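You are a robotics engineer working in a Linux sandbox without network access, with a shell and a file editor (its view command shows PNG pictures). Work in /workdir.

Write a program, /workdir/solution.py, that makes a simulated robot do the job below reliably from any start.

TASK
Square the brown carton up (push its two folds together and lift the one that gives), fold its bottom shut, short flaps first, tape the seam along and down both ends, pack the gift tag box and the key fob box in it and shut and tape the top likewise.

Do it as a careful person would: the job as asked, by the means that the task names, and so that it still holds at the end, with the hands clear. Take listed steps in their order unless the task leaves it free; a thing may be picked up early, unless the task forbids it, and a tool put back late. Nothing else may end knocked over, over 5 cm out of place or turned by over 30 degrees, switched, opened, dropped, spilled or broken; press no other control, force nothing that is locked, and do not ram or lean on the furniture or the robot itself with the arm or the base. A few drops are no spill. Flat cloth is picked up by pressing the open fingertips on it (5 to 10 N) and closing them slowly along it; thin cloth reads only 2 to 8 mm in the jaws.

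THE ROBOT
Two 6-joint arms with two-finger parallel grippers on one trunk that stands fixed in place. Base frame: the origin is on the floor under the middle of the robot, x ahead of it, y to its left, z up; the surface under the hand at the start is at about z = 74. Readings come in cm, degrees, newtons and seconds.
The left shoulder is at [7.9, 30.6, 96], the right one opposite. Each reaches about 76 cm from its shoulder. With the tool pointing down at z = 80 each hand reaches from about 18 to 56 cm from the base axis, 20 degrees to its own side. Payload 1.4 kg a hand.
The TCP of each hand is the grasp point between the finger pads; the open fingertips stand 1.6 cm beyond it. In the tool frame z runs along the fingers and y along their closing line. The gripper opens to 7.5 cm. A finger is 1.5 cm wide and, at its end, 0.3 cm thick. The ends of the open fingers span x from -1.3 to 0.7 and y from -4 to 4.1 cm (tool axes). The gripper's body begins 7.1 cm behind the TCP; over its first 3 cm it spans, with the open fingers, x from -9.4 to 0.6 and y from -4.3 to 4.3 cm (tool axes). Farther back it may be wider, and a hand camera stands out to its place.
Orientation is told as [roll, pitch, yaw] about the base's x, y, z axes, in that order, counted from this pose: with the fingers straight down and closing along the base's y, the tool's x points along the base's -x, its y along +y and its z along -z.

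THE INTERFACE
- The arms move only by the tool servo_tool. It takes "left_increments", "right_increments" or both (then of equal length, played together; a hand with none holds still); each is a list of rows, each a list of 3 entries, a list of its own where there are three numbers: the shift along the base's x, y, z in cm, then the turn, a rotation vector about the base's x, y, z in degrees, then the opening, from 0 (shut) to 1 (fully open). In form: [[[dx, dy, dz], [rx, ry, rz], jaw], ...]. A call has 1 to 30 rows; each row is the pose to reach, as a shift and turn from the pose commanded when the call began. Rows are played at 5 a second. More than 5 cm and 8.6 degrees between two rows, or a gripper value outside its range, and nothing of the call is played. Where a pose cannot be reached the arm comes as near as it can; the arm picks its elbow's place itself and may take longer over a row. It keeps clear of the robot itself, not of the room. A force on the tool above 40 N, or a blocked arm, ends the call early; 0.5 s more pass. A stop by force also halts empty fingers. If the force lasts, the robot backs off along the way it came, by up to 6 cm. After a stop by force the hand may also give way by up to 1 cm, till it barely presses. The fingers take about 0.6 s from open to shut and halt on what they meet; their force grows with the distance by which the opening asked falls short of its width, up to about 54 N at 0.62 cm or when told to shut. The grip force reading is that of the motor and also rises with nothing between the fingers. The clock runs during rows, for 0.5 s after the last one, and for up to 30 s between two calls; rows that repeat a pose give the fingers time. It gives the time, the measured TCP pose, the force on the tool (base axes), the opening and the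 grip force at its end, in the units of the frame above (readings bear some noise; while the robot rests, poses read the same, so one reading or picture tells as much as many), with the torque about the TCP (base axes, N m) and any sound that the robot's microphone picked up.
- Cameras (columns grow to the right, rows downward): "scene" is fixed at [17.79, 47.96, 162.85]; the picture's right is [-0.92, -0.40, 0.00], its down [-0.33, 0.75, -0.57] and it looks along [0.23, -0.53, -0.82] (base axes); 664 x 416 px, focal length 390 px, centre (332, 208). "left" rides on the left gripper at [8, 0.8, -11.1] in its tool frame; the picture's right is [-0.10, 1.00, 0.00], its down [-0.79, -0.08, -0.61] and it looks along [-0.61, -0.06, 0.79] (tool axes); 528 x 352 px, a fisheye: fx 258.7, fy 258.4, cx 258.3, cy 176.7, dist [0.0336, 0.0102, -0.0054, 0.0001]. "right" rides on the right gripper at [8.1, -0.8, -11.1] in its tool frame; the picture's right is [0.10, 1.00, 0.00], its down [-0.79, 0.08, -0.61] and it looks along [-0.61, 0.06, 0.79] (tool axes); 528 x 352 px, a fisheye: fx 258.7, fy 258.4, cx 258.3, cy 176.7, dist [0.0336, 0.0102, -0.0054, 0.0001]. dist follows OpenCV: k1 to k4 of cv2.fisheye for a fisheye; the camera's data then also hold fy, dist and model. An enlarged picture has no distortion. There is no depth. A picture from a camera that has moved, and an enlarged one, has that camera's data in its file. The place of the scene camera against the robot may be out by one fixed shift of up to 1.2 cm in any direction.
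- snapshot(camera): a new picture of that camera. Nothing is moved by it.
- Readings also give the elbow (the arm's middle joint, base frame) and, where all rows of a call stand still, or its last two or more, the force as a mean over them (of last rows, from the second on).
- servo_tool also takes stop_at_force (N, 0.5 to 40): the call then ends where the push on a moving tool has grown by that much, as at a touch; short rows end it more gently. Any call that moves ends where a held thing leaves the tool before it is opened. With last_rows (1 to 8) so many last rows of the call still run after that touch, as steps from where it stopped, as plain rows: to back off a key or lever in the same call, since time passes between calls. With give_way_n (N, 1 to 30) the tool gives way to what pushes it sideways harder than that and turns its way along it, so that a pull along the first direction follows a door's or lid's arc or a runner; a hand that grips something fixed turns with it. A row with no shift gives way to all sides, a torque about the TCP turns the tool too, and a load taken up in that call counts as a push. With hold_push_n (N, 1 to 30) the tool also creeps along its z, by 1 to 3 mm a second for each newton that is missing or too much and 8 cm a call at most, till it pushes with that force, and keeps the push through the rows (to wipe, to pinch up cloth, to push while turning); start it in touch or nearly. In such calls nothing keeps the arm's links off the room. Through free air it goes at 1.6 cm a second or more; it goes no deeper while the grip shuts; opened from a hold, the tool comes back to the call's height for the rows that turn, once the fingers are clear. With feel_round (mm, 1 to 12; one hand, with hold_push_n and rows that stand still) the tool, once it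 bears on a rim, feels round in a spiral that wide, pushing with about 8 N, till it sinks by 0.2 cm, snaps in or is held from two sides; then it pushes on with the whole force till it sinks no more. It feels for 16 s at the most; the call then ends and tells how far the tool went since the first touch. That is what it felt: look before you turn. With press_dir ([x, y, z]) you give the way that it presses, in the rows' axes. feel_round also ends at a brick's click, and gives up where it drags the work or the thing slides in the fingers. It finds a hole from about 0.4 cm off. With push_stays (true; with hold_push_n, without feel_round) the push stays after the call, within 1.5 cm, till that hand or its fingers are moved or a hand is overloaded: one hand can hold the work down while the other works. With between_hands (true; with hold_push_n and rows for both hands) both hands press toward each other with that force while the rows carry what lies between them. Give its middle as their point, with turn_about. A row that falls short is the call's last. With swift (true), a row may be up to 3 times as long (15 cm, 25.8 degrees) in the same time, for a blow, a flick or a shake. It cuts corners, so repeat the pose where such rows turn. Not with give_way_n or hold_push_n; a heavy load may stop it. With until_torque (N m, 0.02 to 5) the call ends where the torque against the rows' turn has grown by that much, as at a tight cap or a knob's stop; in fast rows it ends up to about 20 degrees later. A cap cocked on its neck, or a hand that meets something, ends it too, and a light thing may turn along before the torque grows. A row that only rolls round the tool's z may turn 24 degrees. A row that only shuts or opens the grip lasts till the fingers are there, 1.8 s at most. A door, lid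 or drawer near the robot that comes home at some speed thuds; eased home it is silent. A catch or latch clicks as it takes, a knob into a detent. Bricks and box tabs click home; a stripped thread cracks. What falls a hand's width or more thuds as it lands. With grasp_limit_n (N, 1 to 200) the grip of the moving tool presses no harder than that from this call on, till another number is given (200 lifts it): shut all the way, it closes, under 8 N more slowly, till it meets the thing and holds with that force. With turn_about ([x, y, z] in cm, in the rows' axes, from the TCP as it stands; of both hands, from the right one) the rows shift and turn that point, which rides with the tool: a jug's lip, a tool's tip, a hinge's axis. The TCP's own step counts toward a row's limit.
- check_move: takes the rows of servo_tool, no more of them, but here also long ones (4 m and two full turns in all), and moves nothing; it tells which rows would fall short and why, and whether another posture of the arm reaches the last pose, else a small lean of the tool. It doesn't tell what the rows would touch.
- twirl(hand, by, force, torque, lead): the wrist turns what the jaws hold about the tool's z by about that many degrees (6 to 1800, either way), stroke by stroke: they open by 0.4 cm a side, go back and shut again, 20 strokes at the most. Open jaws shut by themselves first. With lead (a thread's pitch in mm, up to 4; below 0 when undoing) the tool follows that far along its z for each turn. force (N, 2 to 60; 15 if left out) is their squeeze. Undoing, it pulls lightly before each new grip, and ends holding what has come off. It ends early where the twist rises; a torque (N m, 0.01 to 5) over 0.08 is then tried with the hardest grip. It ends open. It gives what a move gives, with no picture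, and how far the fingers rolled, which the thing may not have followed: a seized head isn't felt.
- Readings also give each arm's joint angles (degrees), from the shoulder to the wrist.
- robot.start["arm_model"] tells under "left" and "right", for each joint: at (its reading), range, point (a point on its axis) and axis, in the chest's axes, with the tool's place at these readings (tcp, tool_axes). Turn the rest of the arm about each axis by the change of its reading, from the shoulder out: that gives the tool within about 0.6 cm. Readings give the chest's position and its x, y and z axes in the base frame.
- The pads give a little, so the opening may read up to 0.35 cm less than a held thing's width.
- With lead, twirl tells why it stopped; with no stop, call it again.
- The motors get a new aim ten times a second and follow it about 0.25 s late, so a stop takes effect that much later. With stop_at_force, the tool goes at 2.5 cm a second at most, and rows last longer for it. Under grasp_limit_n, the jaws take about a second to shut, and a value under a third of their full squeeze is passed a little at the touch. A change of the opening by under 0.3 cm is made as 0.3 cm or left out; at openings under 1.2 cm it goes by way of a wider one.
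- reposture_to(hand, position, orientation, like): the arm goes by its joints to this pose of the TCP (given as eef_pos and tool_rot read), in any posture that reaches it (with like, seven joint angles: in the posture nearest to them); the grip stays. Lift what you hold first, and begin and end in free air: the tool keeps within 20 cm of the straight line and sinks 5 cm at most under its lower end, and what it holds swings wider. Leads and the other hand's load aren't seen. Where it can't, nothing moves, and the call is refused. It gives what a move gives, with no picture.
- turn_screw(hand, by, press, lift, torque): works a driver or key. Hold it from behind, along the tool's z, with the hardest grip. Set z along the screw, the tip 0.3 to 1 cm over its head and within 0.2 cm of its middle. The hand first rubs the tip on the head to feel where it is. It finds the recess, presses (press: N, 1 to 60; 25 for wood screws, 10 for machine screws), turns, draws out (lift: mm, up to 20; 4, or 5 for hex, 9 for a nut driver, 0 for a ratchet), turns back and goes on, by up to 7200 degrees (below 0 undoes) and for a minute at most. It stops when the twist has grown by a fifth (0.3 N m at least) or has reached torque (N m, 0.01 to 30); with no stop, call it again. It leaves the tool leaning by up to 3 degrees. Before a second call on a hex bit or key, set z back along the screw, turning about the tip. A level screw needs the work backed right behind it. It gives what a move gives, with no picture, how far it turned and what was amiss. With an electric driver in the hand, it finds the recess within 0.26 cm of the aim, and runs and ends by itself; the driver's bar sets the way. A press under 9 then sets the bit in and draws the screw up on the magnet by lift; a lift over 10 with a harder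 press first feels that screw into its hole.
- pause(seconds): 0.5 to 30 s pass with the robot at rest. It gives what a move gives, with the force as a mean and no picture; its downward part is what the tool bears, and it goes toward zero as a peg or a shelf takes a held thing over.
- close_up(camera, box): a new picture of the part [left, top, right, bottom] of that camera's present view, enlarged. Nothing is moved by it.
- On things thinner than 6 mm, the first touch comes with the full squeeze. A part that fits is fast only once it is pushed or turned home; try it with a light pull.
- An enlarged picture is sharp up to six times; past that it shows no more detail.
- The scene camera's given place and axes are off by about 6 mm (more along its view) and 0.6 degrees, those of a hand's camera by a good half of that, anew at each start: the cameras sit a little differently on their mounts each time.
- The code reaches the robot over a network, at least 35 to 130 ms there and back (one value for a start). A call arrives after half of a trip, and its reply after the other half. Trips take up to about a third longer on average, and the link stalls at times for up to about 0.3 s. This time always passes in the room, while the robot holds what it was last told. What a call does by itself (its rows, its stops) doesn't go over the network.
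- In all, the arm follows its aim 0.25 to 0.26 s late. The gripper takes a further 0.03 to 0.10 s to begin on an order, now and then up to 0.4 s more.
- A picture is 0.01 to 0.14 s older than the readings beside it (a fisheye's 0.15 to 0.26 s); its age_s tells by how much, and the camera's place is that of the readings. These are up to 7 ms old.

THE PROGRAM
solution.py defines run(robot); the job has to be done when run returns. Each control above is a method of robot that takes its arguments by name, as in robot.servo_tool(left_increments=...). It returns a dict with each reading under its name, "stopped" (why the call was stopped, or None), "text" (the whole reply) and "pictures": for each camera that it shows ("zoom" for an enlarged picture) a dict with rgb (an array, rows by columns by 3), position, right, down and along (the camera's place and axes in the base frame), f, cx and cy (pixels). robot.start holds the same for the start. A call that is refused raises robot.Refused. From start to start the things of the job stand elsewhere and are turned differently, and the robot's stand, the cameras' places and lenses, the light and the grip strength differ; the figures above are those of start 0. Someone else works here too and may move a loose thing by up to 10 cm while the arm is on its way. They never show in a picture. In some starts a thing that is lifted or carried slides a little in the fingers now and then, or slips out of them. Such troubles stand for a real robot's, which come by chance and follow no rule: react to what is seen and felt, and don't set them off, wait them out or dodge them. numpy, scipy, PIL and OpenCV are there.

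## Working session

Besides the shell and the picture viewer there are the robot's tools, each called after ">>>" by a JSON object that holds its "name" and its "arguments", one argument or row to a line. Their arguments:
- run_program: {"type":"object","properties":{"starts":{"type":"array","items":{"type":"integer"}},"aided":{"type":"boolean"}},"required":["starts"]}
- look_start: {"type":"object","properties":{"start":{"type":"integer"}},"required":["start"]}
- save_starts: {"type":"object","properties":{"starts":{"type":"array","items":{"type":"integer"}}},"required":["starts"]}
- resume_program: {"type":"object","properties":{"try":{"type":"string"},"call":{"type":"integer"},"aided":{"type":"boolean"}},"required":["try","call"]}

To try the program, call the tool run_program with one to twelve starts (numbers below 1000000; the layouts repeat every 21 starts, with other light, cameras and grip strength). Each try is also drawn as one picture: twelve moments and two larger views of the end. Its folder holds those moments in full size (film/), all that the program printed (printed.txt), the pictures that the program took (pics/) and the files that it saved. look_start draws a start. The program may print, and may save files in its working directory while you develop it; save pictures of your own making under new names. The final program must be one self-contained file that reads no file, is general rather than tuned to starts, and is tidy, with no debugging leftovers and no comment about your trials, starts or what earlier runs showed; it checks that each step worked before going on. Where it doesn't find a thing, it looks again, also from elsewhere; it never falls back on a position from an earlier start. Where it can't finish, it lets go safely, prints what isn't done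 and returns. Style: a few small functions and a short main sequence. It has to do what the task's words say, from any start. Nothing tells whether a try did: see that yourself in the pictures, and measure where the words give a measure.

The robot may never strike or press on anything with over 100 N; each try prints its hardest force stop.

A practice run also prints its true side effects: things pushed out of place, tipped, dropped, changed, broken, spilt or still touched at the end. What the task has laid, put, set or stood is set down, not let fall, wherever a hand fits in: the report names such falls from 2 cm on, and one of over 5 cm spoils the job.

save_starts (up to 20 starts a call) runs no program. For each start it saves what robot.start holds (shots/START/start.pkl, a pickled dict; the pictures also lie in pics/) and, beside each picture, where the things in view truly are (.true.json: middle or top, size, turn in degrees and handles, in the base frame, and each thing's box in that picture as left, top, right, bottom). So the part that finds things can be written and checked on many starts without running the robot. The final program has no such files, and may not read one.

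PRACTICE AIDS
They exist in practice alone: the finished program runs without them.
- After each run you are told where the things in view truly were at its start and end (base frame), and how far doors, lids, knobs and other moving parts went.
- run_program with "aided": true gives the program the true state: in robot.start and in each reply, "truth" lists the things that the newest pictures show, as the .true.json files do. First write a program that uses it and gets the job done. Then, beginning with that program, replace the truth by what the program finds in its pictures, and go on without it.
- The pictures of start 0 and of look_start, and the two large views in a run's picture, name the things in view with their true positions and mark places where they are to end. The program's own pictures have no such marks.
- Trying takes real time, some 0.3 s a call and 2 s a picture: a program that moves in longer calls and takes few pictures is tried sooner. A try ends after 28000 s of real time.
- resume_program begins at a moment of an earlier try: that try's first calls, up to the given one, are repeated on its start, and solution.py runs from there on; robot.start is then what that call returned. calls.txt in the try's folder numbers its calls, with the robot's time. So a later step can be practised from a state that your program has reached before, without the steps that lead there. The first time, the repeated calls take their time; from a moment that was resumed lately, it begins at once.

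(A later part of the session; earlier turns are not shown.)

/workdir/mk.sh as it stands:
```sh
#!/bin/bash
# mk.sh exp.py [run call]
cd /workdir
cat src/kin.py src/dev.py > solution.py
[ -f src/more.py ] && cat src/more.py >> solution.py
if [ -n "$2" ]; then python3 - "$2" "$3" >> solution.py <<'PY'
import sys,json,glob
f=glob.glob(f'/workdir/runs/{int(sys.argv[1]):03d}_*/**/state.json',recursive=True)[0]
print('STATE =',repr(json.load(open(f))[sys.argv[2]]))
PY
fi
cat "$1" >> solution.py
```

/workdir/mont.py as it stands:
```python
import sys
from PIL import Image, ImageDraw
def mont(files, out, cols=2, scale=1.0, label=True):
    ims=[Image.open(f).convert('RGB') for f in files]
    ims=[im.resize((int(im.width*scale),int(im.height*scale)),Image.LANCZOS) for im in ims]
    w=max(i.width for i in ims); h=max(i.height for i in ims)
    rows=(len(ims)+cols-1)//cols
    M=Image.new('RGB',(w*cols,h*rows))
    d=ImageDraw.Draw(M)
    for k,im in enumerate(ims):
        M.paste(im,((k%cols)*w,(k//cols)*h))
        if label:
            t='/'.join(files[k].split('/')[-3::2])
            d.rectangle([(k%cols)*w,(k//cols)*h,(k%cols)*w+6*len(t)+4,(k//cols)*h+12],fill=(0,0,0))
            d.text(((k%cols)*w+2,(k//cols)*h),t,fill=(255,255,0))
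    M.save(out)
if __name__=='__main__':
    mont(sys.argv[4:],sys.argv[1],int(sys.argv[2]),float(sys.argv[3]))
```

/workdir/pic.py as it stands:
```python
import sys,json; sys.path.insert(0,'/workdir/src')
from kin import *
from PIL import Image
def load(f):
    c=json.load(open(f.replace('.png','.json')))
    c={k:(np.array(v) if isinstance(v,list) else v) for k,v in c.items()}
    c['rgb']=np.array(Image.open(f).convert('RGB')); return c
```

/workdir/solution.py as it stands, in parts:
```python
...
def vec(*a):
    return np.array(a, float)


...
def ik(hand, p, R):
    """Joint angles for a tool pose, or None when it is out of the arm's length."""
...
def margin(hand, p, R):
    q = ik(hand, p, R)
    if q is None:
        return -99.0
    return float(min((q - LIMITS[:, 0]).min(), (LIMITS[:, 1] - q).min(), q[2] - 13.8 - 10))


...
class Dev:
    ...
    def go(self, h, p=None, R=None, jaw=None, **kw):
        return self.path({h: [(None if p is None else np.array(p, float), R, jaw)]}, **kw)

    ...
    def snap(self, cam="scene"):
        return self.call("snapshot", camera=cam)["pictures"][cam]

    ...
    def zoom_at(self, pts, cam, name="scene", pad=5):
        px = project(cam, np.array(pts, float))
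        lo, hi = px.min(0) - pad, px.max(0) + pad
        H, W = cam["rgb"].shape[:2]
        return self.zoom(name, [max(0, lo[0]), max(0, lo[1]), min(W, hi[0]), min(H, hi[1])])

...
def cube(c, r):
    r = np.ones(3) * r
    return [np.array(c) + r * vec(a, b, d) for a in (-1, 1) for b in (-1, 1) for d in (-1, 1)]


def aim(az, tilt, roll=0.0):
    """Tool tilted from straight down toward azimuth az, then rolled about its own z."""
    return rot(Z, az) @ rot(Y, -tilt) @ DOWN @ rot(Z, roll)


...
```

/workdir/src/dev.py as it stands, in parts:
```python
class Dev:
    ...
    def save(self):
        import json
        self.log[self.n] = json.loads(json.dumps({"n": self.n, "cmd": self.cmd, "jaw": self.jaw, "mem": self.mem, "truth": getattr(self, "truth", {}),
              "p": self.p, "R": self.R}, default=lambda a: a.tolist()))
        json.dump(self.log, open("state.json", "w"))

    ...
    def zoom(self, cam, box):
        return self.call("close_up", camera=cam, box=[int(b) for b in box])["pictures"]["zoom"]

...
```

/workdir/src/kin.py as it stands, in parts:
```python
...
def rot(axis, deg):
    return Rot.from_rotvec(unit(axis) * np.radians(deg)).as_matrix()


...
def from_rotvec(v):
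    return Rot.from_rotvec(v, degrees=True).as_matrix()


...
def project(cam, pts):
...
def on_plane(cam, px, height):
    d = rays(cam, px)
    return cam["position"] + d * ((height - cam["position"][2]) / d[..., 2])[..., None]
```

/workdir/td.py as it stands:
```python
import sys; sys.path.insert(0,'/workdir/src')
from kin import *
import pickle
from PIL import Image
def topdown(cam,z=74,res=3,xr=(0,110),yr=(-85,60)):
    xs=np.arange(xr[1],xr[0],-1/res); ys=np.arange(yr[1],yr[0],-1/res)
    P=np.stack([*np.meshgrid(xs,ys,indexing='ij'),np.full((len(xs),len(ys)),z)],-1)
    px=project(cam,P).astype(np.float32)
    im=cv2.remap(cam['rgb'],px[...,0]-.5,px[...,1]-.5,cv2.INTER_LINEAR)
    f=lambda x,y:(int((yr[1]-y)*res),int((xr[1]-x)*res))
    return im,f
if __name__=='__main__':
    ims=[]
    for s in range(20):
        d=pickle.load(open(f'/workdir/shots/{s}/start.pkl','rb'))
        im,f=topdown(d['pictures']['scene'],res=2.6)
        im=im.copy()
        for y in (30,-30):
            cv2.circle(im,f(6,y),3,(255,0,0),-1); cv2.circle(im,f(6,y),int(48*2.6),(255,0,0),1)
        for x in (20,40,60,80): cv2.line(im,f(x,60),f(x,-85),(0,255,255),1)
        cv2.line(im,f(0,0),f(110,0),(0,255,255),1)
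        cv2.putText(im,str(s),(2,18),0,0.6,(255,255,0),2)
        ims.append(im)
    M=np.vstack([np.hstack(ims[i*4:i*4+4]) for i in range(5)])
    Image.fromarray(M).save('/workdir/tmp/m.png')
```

>>> {"name": "run_program", "arguments": {
  "starts": [16],
  "aided": true
}}

```text
start 16: the program ran to its end; ended at 33 s after 30 calls; force stops 0; side effects: carton left is still touched; picture: runs/007_start16/film.png
truly, at the start (base frame, cm): brown carton middle [39.5, -4.8, 74.2], turned -89.0 degrees; gift tag box middle [51.8, 11.9, 77.7], turned -81.0 degrees; brown carton inside top [35.0, -4.8, 81.8], turned -89.0 degrees; key fob box middle [34.3, 26.5, 77.0], turned -155.0 degrees; blue tape gun middle [43.1, -43.8, 76.9], turned 17.0 degrees; brown carton right bottom flap middle [31.2, -23.4, 74.4], turned to -0.0 degrees (shut 90.0, open 0.0); brown carton back bottom flap middle [30.7, -19.9, 75.1], turned to 0.0 degrees (shut 90.0, open 0.0); brown carton back wall middle [39.6, -19.8, 75.1], turned to 178.0 degrees (shut 90.0, open 0.0); brown carton back top flap middle [48.5, -19.7, 75.1], turned to 0.0 degrees (shut 90.0, open 0.0)
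truly, at the end (base frame, cm): brown carton middle [39.5, -4.2, 74.2], turned -90.0 degrees; gift tag box middle [51.8, 11.9, 77.7], turned -81.0 degrees; brown carton inside top [35.0, -4.2, 81.8], turned -90.0 degrees; key fob box middle [34.3, 26.5, 77.0], turned -155.0 degrees; brown carton left wall middle [39.4, -0.7, 74.8], turned to 2.0 degrees (shut 90.0, open 0.0); brown carton left bottom flap middle [30.9, -0.8, 74.8], turned to 0.0 degrees (shut 90.0, open 0.0); brown carton left top flap middle [47.9, -0.6, 74.8], turned to 0.0 degrees (shut 90.0, open 0.0); brown carton front bottom flap middle [30.6, -4.3, 74.2], turned to 0.0 degrees (shut 90.0, open 0.0); brown carton back wall middle [39.6, -19.2, 75.1], turned to 178.0 degrees (shut 90.0, open 0.0); brown carton front top flap middle [48.3, -4.1, 74.2], turned to 0.0 degrees (shut 90.0, open 0.0); brown carton back bottom flap middle [30.7, -19.3, 75.1], turned to 0.0 degrees (shut 90.0, open 0.0); brown carton back top flap middle [48.5, -19.1, 75.1], turned to 0.0 degrees (shut 90.0, open 0.0); blue tape gun middle [43.1, -43.8, 76.9], turned 17.0 degrees; leaflet middle [76.2, -18.5, 87.3], turned -82.0 degrees; yellow t-shirt middle [75.4, 27.3, 76.2], its own corners (two of the hem, then the upper outer ends) [[70.3, 25.0, 74.3], [75.8, 27.9, 74.2], [78.6, 21.1, 74.1], [71.0, 38.8, 74.1]], the middle of its top edge [79.9, 30.8, 74.2], 22% lying open
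truly, parts that move: brown carton right bottom flap turns from 90 (shut) to 0 (open) degrees: -0 at the start, -0 to -0 on the way, -0 at the end; brown carton back bottom flap turns from 90 (shut) to 0 (open) degrees: 0 at the start, 0 to 0 on the way, 0 at the end; brown carton back wall turns from 90 (shut) to 0 (open) degrees: 178 at the start, 178 to 178 on the way, 178 at the end; brown carton back top flap turns from 90 (shut) to 0 (open) degrees: 0 at the start, 0 to 0 on the way, 0 at the end; brown carton left wall turns from 90 (shut) to 0 (open) degrees: 2 at the start, 2 to 2 on the way, 2 at the end; brown carton left bottom flap turns from 90 (shut) to 0 (open) degrees: 0 at the start, 0 to 0 on the way, 0 at the end; brown carton left top flap turns from 90 (shut) to 0 (open) degrees: 0 at the start, 0 to 0 on the way, 0 at the end; brown carton front bottom flap turns from 90 (shut) to 0 (open) degrees: 0 at the start, 0 to 0 on the way, 0 at the end
0.0 40.1 
[16] in r p [ 39.44 -32.46  76.22] rpy [ -1.3 -34.   49.5] err [ 0.24 -1.07  0.17] [-1.5 -0.2 -1.2] F [-0.6, -5.2, 5.4] T [0.02, 0.01, 0.06] gap 0.0 40.2 
{'BBF': 0.0, 'BTF': 0.0, 'BW': 178.0, 'FBF': 0.0, 'LBF': 0.0, 'LTF': 0.0, 'LW': 2.0, 'RBF': -0.0}
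      C inside {'top': [35.0, -4.8, 81.8], 'yaw': -89.0}
[18] arc 4 r p [ 39.32 -31.64  76.94] rpy [ -0.6 -34.4  50.2] err [ 0.12 -0.29 -0.14] [-0.8  0.  -0.1] F [0.7, -0.8, -3.0] T [-0.05, -0.06, 0.04] gap 0.0 40.1 
{'BBF': 0.0, 'BTF': 0.0, 'BW': 178.0, 'FBF': 0.0, 'LBF': 0.0, 'LTF': 0.0, 'LW': 2.0, 'RBF': -0.0} [-0.9, 0.7, 1.2]
[19] arc 8 r p [ 39.08 -31.45  77.89] rpy [ -0.2 -34.5  49.9] err [-0.12 -0.21 -0.21] [-0.5  0.2 -0.2] F [0.9, -0.3, -0.8] T [-0.06, 0.02, -0.03] gap 0.0 39.7 
{'BBF': 0.0, 'BTF': 0.0, 'BW': 178.0, 'FBF': 0.0, 'LBF': 0.0, 'LTF': 0.0, 'LW': 2.0, 'RBF': -0.0} [-0.9, 1.1, 0.4]
[20] arc 15 r p [ 39.   -31.01  79.55] rpy [ -0.  -34.6  50. ] err [-0.19 -0.12 -0.3 ] [-0.3  0.3  0. ] F [0.2, 0.1, -1.5] T [-0.02, -0.06, 0.02] gap 0.0 40.4 
{'BBF': 0.0, 'BTF': 0.0, 'BW': 178.0, 'FBF': 0.0, 'LBF': 0.0, 'LTF': 0.0, 'LW': 2.0, 'RBF': -0.0} [0.5, 0.8, 0.9]
[22] arc 30 r p [ 38.94 -29.47  83.24] rpy [  0.4 -35.   49.8] err [-0.23 -0.05 -0.16] [0.2 0.3 0. ] F [1.9, 0.2, -2.7] T [-0.01, -0.04, 0.0] gap 0.0 40.1 
{'BBF': 0.0, 'BTF': 0.0, 'BW': 178.0, 'FBF': 0.0, 'LBF': 0.0, 'LTF': 0.0, 'LW': 2.0, 'RBF': -0.0} [-1.6, -0.7, 0.6]
[23] arc 45 r p [ 39.   -27.06  86.25] rpy [  0.3 -35.   49.9] err [-0.13  0.02 -0.19] [0.2 0.2 0.1] F [0.5, -1.2, -0.5] T [0.03, -0.02, 0.02] gap 0.0 40.6 
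{'BBF': 0.0, 'BTF': 0.0, 'BW': 178.0, 'FBF': 0.0, 'LBF': 0.0, 'LTF': 0.0, 'LW': 2.0, 'RBF': -0.0} [-1.2, 0.7, 0.8]
[25] arc 60 r p [ 38.98 -23.99  88.61] rpy [  0.2 -34.9  50. ] err [-0.09  0.05 -0.17] [0.  0.2 0.1] F [-0.2, 0.1, -0.4] T [0.03, -0.04, 0.03] gap 0.0 39.9 
{'BBF': 0.0, 'BTF': 0.0, 'BW': 178.0, 'FBF': 0.0, 'LBF': 0.0, 'LTF': 0.0, 'LW': 2.0, 'RBF': -0.0} [-0.2, 1.0, 0.4]
[26] arc 75 r p [ 38.92 -20.49  89.98] rpy [  0.2 -34.9  50. ] err [-0.09  0.   -0.27] [0.  0.2 0.1] F [-1.0, 0.0, -0.9] T [0.02, -0.03, 0.05] gap 0.0 39.8 
{'BBF': 0.0, 'BTF': 0.0, 'BW': 178.0, 'FBF': 0.0, 'LBF': 0.0, 'LTF': 0.0, 'LW': 2.0, 'RBF': -0.0} [0.3, 0.3, 0.5]
[27] arc 90 r p [ 38.81 -16.72  90.71] rpy [  0.1 -35.   50.1] err [-0.13 -0.03 -0.04] [0.1 0.1 0.2] F [-1.3, -0.8, 0.6] T [0.0, 0.0, 0.03] gap 0.0 39.6 
{'BBF': 0.0, 'BTF': 0.0, 'BW': 178.0, 'FBF': 0.0, 'LBF': 0.0, 'LTF': 0.0, 'LW': 2.0, 'RBF': -0.0} [-1.6, 0.4, 1.0]
```

```bash
cd /workdir; ls runs/007_start16; head -12 runs/007_start16/printed.txt; python3 mont.py tmp/m.png 2 1 runs/006_start16/pics/0*{zoom,right,left}.png; ls runs/006_start16/pics/*.png;  python3 mont.py tmp/m.png 2 1 $(ls runs/006_start16/pics/*.png | tail -4)
```

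```text
calls.txt
film
film.png
pics
printed.txt
solution.py
state.json
[7] at table l p [38.8   9.2  75.62] rpy [ -0.1 -35.2 -59.9] err [ 0.11 -0.01  0.09] [-0.2 -0.   0. ] F [0.8, -0.4, 0.7] T [0.05, 0.06, 0.03] gap 0.0 39.8 
[11] at table r p [ 39.34 -34.34  76.2 ] rpy [ -0.3 -35.   50. ] err [ 0.09 -0.15  0.15] [-0.2 -0.2 -0.2] F [0.6, -0.5, 1.6] T [0.01, 0.04, -0.04] gap 0.0 39.9 
[12] in l p [38.76  7.81 75.66] rpy [ -0.1 -35.1 -60. ] err [0.04 0.1  0.13] [-0.1  0.  -0.1] F [-0.5, 0.7, 1.2] T [-0.02, -0.02, 0.01] gap 0.0 40.1 
[13] in r p [ 39.36 -34.09  76.19] rpy [ -0.8 -34.5  49.9] err [ 0.12 -0.6   0.14] [-0.8 -0.2 -0.6] F [-1.2, -2.6, 3.5] T [0.01, 0.0, 0.02] gap 0.0 39.8 
[14] in r p [ 39.43 -33.27  76.24] rpy [ -1.2 -34.5  50.4] err [ 0.2  -0.48  0.19] [-1.  -0.4 -0.3] F [0.7, -0.8, 0.3] T [-0.06, -0.02, 0.04] gap 0.0 40.1 
[15] in r p [ 39.41 -32.93  76.22] rpy [ -1.1 -34.2  49.8] err [ 0.2  -0.84  0.17] [-1.2 -0.2 -0.8] F [-0.8, -3.0, 2.7] T [0.0, 0.02, 0.04] gap 0.0 40.1 
[16] in r p [ 39.44 -32.46  76.22] rpy [ -1.3 -34.   49.5] err [ 0.24 -1.07  0.17] [-1.5 -0.2 -1.2] F [-0.6, -5.2, 5.4] T [0.02, 0.01, 0.06] gap 0.0 40.2 
{'BBF': 0.0, 'BTF': 0.0, 'BW': 178.0, 'FBF': 0.0, 'LBF': 0.0, 'LTF': 0.0, 'LW': 2.0, 'RBF': -0.0}
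      C inside {'top': [35.0, -4.8, 81.8], 'yaw': -89.0}
[18] arc 4 r p [ 39.32 -31.64  76.94] rpy [ -0.6 -34.4  50.2] err [ 0.12 -0.29 -0.14] [-0.8  0.  -0.1] F [0.7, -0.8, -3.0] T [-0.05, -0.06, 0.04] gap 0.0 40.1 
{'BBF': 0.0, 'BTF': 0.0, 'BW': 178.0, 'FBF': 0.0, 'LBF': 0.0, 'LTF': 0.0, 'LW': 2.0, 'RBF': -0.0} [-0.9, 0.7, 1.2]
[19] arc 8 r p [ 39.08 -31.45  77.89] rpy [ -0.2 -34.5  49.9] err [-0.12 -0.21 -0.21] [-0.5  0.2 -0.2] F [0.9, -0.3, -0.8] T [-0.06, 0.02, -0.03] gap 0.0 39.7 
runs/006_start16/pics/000_left.png
runs/006_start16/pics/000_right.png
runs/006_start16/pics/000_scene.png
runs/006_start16/pics/021_scene.png
runs/006_start16/pics/022_zoom.png
runs/006_start16/pics/023_right.png
runs/006_start16/pics/024_left.png
```

View /workdir/tmp/m.png

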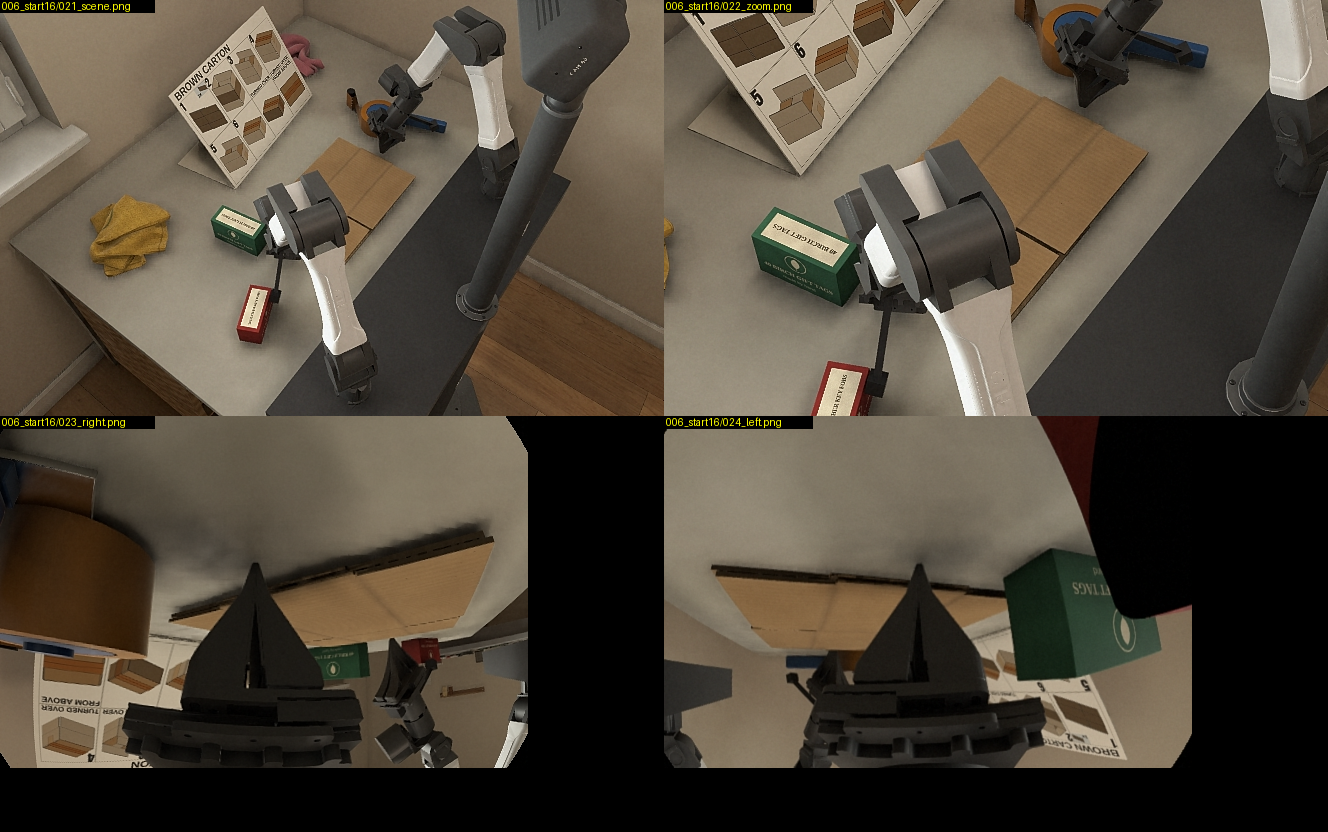

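```bash
cd /workdir; cat > fitcam.py <<'EOF'
from pic import *
import pickle
from scipy.optimize import least_squares
from scipy.ndimage import map_coordinates
def moved(cam,x):
    Q=from_rotvec(x[3:6]); c=dict(cam)
    c['position']=cam['position']+x[:3]
    for k in ('right','down','along'): c[k]=Q@cam[k]
    return c
def chroma(rgb):
    f=cv2.GaussianBlur(rgb.astype(np.float32),(0,0),0.7)+4
    return np.log(f[...,0]/f[...,2])
def flat_edges(C):
    c=np.array(C['centre']); u=rot(Z,C['yaw'])@X; v=np.cross(Z,u)  # v away from robot
    P=lambda a,b,z:c*[1,1,0]+u*a+v*b+Z*z
    E=[(P(-10.6,-12.6,74.95),P(3.3,-12.6,75.15),-v),(P(4.2,-12.6,75.3),P(25.8,-12.6,75.3),-v),
       (P(-10.6,12.6,74.7),P(3.3,12.6,75.15),v),(P(4.2,12.6,75.3),P(25.8,12.6,75.3),v),
       (P(-11,-5,74.7),P(-11,5,74.7),-u),(P(26,-12,75.3),P(26,12,75.3),u)]
    pts=[];nr=[]
    for a,b,n in E:
        for t in np.linspace(0.05,0.95,14): pts.append(a+(b-a)*t); nr.append(n)
    return np.array(pts),np.array(nr)
def fit(cam,pts,nr,x0=None,sig=(3,3,3,8,8,8)):
    ch=chroma(cam['rgb']); x=np.zeros(6) if x0 is None else x0
    lum=cv2.GaussianBlur(cam['rgb'].astype(np.float32),(0,0),0.7)[...,0]
    for w in (25,16,10,6,4,3):
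        c=moved(cam,x); a=project(c,pts); n=project(c,pts+nr*0.1)-a; n/=np.linalg.norm(n,axis=1)[:,None]
        s=np.arange(-w,w+.01,0.25); q=a[:,None]+n[:,None]*s[None,:,None]
        g=lambda im,o:map_coordinates(im,[(q+n[:,None]*o)[...,1]-.5,(q+n[:,None]*o)[...,0]-.5],order=1,cval=np.nan)
        sc=np.nan_to_num((g(ch,-1.5)-g(ch,1.5))*(g(lum,3.5)>45)*(g(ch,-2.5)>0.6))
        k=sc.argmax(1); ok=sc.max(1)>0.12; tg=q[np.arange(len(a)),k]
        def res(x): return np.r_[((project(moved(cam,x),pts)-tg)*n).sum(1)[ok],x/np.array(sig)]
        r=least_squares(res,x,loss='cauchy',f_scale=max(0.7,w/6)); x=r.x
    return x,ok.sum(),np.median(abs(r.fun[:-6])) if ok.any() else 0,tg[ok]
if __name__=='__main__':
    ims=[]
    for s in range(20):
        d=pickle.load(open(f'/workdir/shots/{s}/start.pkl','rb'))
        T={t['name']:t for c in ('scene','right','left') for t in json.load(open(f'/workdir/shots/{s}/pics/000_{c}.true.json'))['things']}
        if 'brown carton' not in T: continue
        pts,nr=flat_edges(T['brown carton'])
        cam=d['pictures']['right']
        x,n,e,tg=fit(cam,pts,nr)
        p=np.array(d['right_eef_pos']); Q=from_rotvec(x[3:])
        dp=cam['position']+x[:3]+Q@(p-cam['position'])-p
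        xs,ns,es,_=fit(d['pictures']['scene'],pts,nr,sig=(.5,.5,.5,.5,.5,.5))
        sc=d['pictures']['scene']; mid=pts.mean(0)
        print(s,'tcp err',dp,'rot',x[3:],n,round(e,2),' scene shift',on_plane(sc,project(moved(sc,xs),mid),75)[:2]-mid[:2],ns)
        im=cam['rgb'].copy()
        for a in project(cam,pts): cv2.circle(im,tuple(int(v) for v in a),1,(255,0,0),-1)
        for a in project(moved(cam,x),pts): cv2.circle(im,tuple(int(v) for v in a),1,(0,255,0),-1)
        ims.append(im)
    Image.fromarray(np.vstack([np.hstack(ims[i*3:i*3+3]) for i in range(3)])).save('tmp/m.png')
EOF
python3 fitcam.py
```

```text
0 tcp err [-0.   -0.63  0.76] rot [1.84 3.43 1.31] 68 0.25  scene shift [0.08 0.26] 37
1 tcp err [0.75 0.81 0.27] rot [ 2.27  1.18 -0.13] 63 0.19  scene shift [ 2.08 -2.06] 84
2 tcp err [ 0.58 -3.19  0.33] rot [2.54 0.5  2.63] 27 0.34  scene shift [-0.08 -1.37] 74
3 tcp err [-0.59 -6.85  2.16] rot [ 1.51  2.03 -2.19] 40 0.2  scene shift [1.64 0.46] 82
4 tcp err [ 0.77 -0.87  0.91] rot [-1.26  1.32 -3.43] 59 0.27  scene shift [0.6  1.21] 82
6 tcp err [0.74 0.01 0.6 ] rot [-0.05 -2.32  0.52] 14 0.14  scene shift [-0.85 -0.23] 84
7 tcp err [ 0.14 -0.22 -1.11] rot [ 2.04 -1.33  4.27] 58 0.22  scene shift [-1.4   0.88] 84
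8 tcp err [-0.48  0.2  -0.29] rot [0.38 1.28 0.24] 1 0.0  scene shift [-0.94 -5.85] 7
9 tcp err [ 0.7  -1.96  1.33] rot [4.23 0.74 1.4 ] 22 0.32  scene shift [-0.04 -1.01] 79
10 tcp err [ 0.71 -0.93 -0.09] rot [-1.09  0.65 -3.01] 42 0.14  scene shift [-0.53 -0.67] 8
11 tcp err [ 0.25 -0.61  0.85] rot [-1.84  2.61  0.5 ] 19 0.18  scene shift [-1.8  -7.82] 8
12 tcp err [0. 0. 0.] rot [0. 0. 0.] 0 0  scene shift [ 0.02 -0.09] 0
13 tcp err [1.08 0.5  0.66] rot [ 0.26  0.74 -2.3 ] 66 0.42  scene shift [-0.7  -0.04] 82
14 tcp err [ 1.13  0.97 -0.37] rot [-2.05  0.25  6.04] 55 0.2  scene shift [ 0.34 -1.56] 78
15 tcp err [-0.37  0.41 -0.34] rot [-0.86 -2.49 -2.47] 10 0.14  scene shift [-0.41  0.12] 84
16 tcp err [ 0.59  1.22 -0.48] rot [ 1.03  3.04 -0.91] 67 0.19  scene shift [0.22 1.64] 68
17 tcp err [0. 0. 0.] rot [0. 0. 0.] 0 0  scene shift [0.02 0.05] 0
18 tcp err [ 0.28 -4.34  0.1 ] rot [ 6.43 -0.94  3.14] 23 0.26  scene shift [-0.05 -0.06] 3
19 tcp err [ 0.08 -0.23  0.19] rot [ 0.03 -4.03 -1.49] 66 0.28  scene shift [0.02 0.02] 77
```

View /workdir/tmp/m.png

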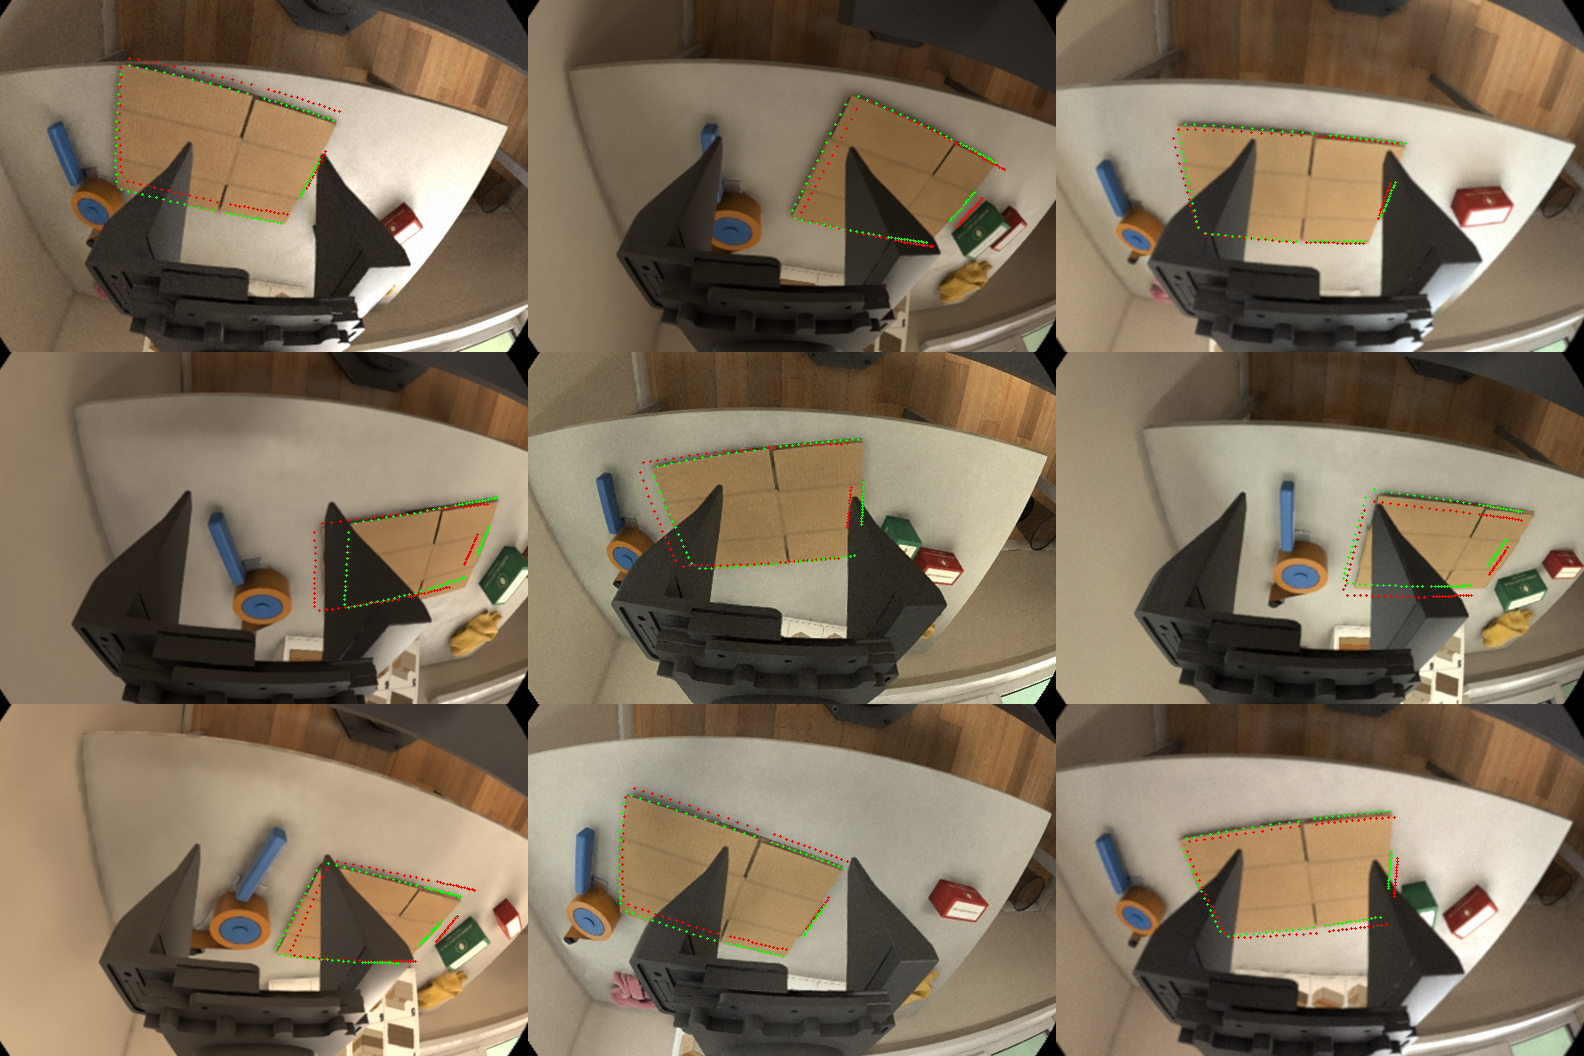

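```bash
cd /workdir; cat > exp/e4.py <<'EOF'
POSES = {"right": [([44,-18,95],(15,20,0)), ([44,-18,95],(15,20,40)), ([44,-18,95],(15,20,-40)), ([44,-18,95],(15,20,0)), ([47,-18,92],(15,0,85)),([47,-18,92],(15,0,-85)),
                   ([36,-18,92],(15,40,0)), ([40,-32,90],(60,35,0)), ([48,-32,90],(90,30,0)), ([48,-5,90],(-30,25,0)), ([36,-5,92],(-20,25,0)),
                   ([34,-25,86],(20,50,0)), ([40,-20,90],(20,45,80)), ([40,-20,90],(20,45,-80)), ([44,-18,95],(15,20,0))],
         "left": [([42,-6,93],(-40,35,0)), ([42,-6,93],(-40,35,40)), ([42,-6,93],(-40,35,-40)), ([42,-6,93],(-40,35,0)), ([36,0,92],(-40,40,0)),
                  ([46,2,92],(-80,40,0)), ([33,-14,88],(-15,45,0)), ([42,-8,92],(-40,50,80)), ([42,-8,92],(-40,50,-80)),([42,-6,93],(-40,35,0))]}
def run(robot):
    d = Dev(robot)
    sc = robot.start["pictures"]["scene"]
    c = np.array(d.truth["brown carton"]["centre"])
    d.zoom_at(cube(c + vec(0,-7.5,0), [13, 19, 0]), sc)
    d.zoom_at(cube(c + vec(-7,4,0), [6, 8, 0]), sc)
    d.zoom_at(cube(c + vec(-7,-22,0), [6, 8, 0]), sc)
    for h in POSES:
        home = d.cmd[h]
        for p, a in POSES[h]:
            d.go(h, p, aim(*a), 1.0, step=3, turn=8, hold=2)
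            d.snap(h)
        d.go(h, *home, step=3, turn=8)
EOF
./mk.sh exp/e4.py; python3 - <<'EOF'
exec(open('/workdir/solution.py').read())
for h in POSES:
    for p,a in POSES[h]: print(h,ik(h,vec(*p),aim(*a)),round(margin(h,vec(*p),aim(*a))))
EOF
```

```text
right [17.63 19.05 88.96 52.01  0.9   2.47] 36
right [13.35 16.91 92.6  50.5  -0.56 38.45] 37
right [ 22.01  17.53  91.77  50.84   2.39 -33.41] 37
right [17.63 19.05 88.96 52.01  0.9   2.47] 36
right [10.48 37.36 68.57 74.07 -0.   80.48] 14
right [ 22.09  37.89  67.7   74.41  -0.   -77.91] 14
right [ 23.78 -11.77 135.42  16.68   5.63   6.75] 40
right [-12.96  10.12 113.56  44.72 -33.26 -69.48] 43
right [  -8.8    37.58   72.89   74.58  -29.61 -100.14] 13
right [33.97 45.29 59.36 63.78 22.32 61.68] 24
right [43.81 20.64 93.45 54.28 22.29 61.51] 34
right [  4.92 -18.03 161.72 -12.7  -11.49  -9.82] 13
right [  4.79  -5.76 145.01  -3.22 -10.69  69.12] 30
right [ 24.97  -7.7  146.88  -4.08   3.51 -76.48] 28
right [17.63 19.05 88.96 52.01  0.9   2.47] 36
left [-45.66  31.43  79.87  33.83  -3.24  -4.64] 54
left [-49.39  30.6   82.47  32.29  -5.37  32.29] 56
left [-42.1   29.23  84.62  31.17  -1.2  -41.72] 57
left [-45.66  31.43  79.87  33.83  -3.24  -4.64] 54
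left [-46.04  10.33 113.67  16.16  -3.88  -4.63] 61
left [-28.23  31.3   82.56  38.7   30.33  44.2 ] 49
left [-65.94  36.92  85.27  25.59 -33.3  -41.07] 55
left [-54.53  25.05 106.58  -0.72 -11.08  70.54] 47
left [-42.36  22.56 110.51  -3.04  -1.81 -81.52] 36
left [-45.66  31.43  79.87  33.83  -3.24  -4.64] 54
```

>>> {"name": "run_program", "arguments": {
  "starts": [6,13],
  "aided": true
}}

```text
start 6: the program ran to its end; ended at 87 s after 56 calls; force stops 0; side effects: none; picture: runs/008_start6/film.png
truly, at the start (base frame, cm): brown carton middle [51.2, -11.2, 74.2], turned -90.0 degrees; gift tag box middle [60.7, 9.0, 77.7], turned -160.0 degrees; brown carton inside top [46.7, -11.2, 81.8], turned -90.0 degrees; key fob box middle [51.6, 20.3, 77.0], turned -180.0 degrees; brown carton back bottom flap middle [42.3, -26.2, 75.1], turned to 0.0 degrees (shut 90.0, open 0.0); blue tape gun middle [52.2, -50.2, 76.9], turned 0.0 degrees; brown carton back wall middle [51.2, -26.2, 75.1], turned to 178.0 degrees (shut 90.0, open 0.0)
truly, at the end (base frame, cm): brown carton middle [51.2, -11.2, 74.2], turned -90.0 degrees; gift tag box middle [60.7, 9.0, 77.7], turned -160.0 degrees; brown carton inside top [46.7, -11.2, 81.8], turned -90.0 degrees; key fob box middle [51.6, 20.3, 77.0], turned -180.0 degrees; brown carton back bottom flap middle [42.3, -26.2, 75.1], turned to 0.0 degrees (shut 90.0, open 0.0); blue tape gun middle [52.2, -50.2, 76.9], turned 0.0 degrees; brown carton back wall middle [51.2, -26.2, 75.1], turned to 178.0 degrees (shut 90.0, open 0.0)
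truly, parts that move: brown carton back bottom flap turns from 90 (shut) to 0 (open) degrees: 0 at the start, 0 to 0 on the way, 0 at the end; brown carton back wall turns from 90 (shut) to 0 (open) degrees: 178 at the start, 178 to 178 on the way, 178 at the end; brown carton front bottom flap turns from 90 (shut) to 0 (open) degrees: 0 at the start, 0 to 0 on the way, 0 at the end; brown carton left bottom flap turns from 90 (shut) to 0 (open) degrees: 0 at the start, 0 to 0 on the way, 0 at the end; brown carton left wall turns from 90 (shut) to 0 (open) degrees: 2 at the start, 2 to 2 on the way, 2 at the end; brown carton back top flap turns from 90 (shut) to 0 (open) degrees: 0 at the start, 0 to 0 on the way, 0 at the end; brown carton front top flap turns from 90 (shut) to 0 (open) degrees: 0 at the start, 0 to 0 on the way, 0 at the end; brown carton left top flap turns from 90 (shut) to 0 (open) degrees: 0 at the start, 0 to 0 on the way, 0 at the end

start 13: the program ran to its end; ended at 84 s after 55 calls; force stops 0; side effects: none; picture: runs/008_start13/film.png
truly, at the start (base frame, cm): brown carton middle [45.3, -11.9, 74.2], turned -90.0 degrees; gift tag box middle [62.5, 8.4, 77.7], turned -69.0 degrees; brown carton inside top [40.9, -11.9, 81.8], turned -90.0 degrees; key fob box middle [48.1, 21.5, 77.0], turned -135.0 degrees; brown carton back bottom flap middle [36.4, -26.9, 75.1], turned to 0.0 degrees (shut 90.0, open 0.0); brown carton back wall middle [45.3, -26.9, 75.1], turned to 178.0 degrees (shut 90.0, open 0.0); brown carton back top flap middle [54.2, -27.0, 75.1], turned to 0.0 degrees (shut 90.0, open 0.0); blue tape gun middle [59.5, -46.9, 76.9], turned -22.0 degrees
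truly, at the end (base frame, cm): brown carton middle [45.3, -11.9, 74.2], turned -90.0 degrees; gift tag box middle [62.5, 8.4, 77.7], turned -69.0 degrees; brown carton inside top [40.9, -11.9, 81.8], turned -90.0 degrees; key fob box middle [48.1, 21.5, 77.0], turned -135.0 degrees; brown carton back bottom flap middle [36.4, -26.9, 75.1], turned to 0.0 degrees (shut 90.0, open 0.0); brown carton back wall middle [45.3, -26.9, 75.1], turned to 178.0 degrees (shut 90.0, open 0.0)
truly, parts that move: brown carton back bottom flap turns from 90 (shut) to 0 (open) degrees: 0 at the start, 0 to 0 on the way, 0 at the end; brown carton back wall turns from 90 (shut) to 0 (open) degrees: 178 at the start, 178 to 178 on the way, 178 at the end; brown carton back top flap turns from 90 (shut) to 0 (open) degrees: 0 at the start, 0 to 0 on the way, 0 at the end; brown carton left wall turns from 90 (shut) to 0 (open) degrees: 2 at the start, 2 to 2 on the way, 2 at the end; brown carton front bottom flap turns from 90 (shut) to 0 (open) degrees: 0 at the start, 0 to 0 on the way, 0 at the end; brown carton left bottom flap turns from 90 (shut) to 0 (open) degrees: 0 at the start, 0 to 0 on the way, 0 at the end; brown carton front top flap turns from 90 (shut) to 0 (open) degrees: 0 at the start, 0 to 0 on the way, 0 at the end; brown carton left top flap turns from 90 (shut) to 0 (open) degrees: 0 at the start, 0 to 0 on the way, 0 at the end
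```

```bash
cd /workdir; ls runs; python3 - <<'EOF'
from pic import *
from td import topdown
import glob
r=glob.glob('runs/008*')[0]
fs=sorted(glob.glob(r+'/pics/*zoom.png'))
c=load(fs[0])
im,f=topdown(c,z=75.2,res=22,xr=(36,66),yr=(-40,3)); im=cv2.convertScaleAbs(im,alpha=1.5)
for x in range(36,66,2): cv2.putText(im,str(x),f(x,3),0,0.4,(255,0,0),1)
for y in range(-40,3,2): cv2.putText(im,str(y),f(65,y),0,0.4,(255,0,0),1)
for x in range(36,66,2):
    for y in range(-40,3,2): cv2.circle(im,f(x,y),1,(0,0,255),-1)
zz=cv2.convertScaleAbs(np.vstack([load(fs[1])['rgb'],load(fs[2])['rgb']]),alpha=1.5)
im=np.pad(im,((0,zz.shape[0]-im.shape[0]),(0,0),(0,0)))
Image.fromarray(np.hstack([im,zz])).save('tmp/m.png')
EOF
```

```text
002_start1
003_start1
004_start1
005_start6
006_start16
007_start16
008_start13
008_start6
```

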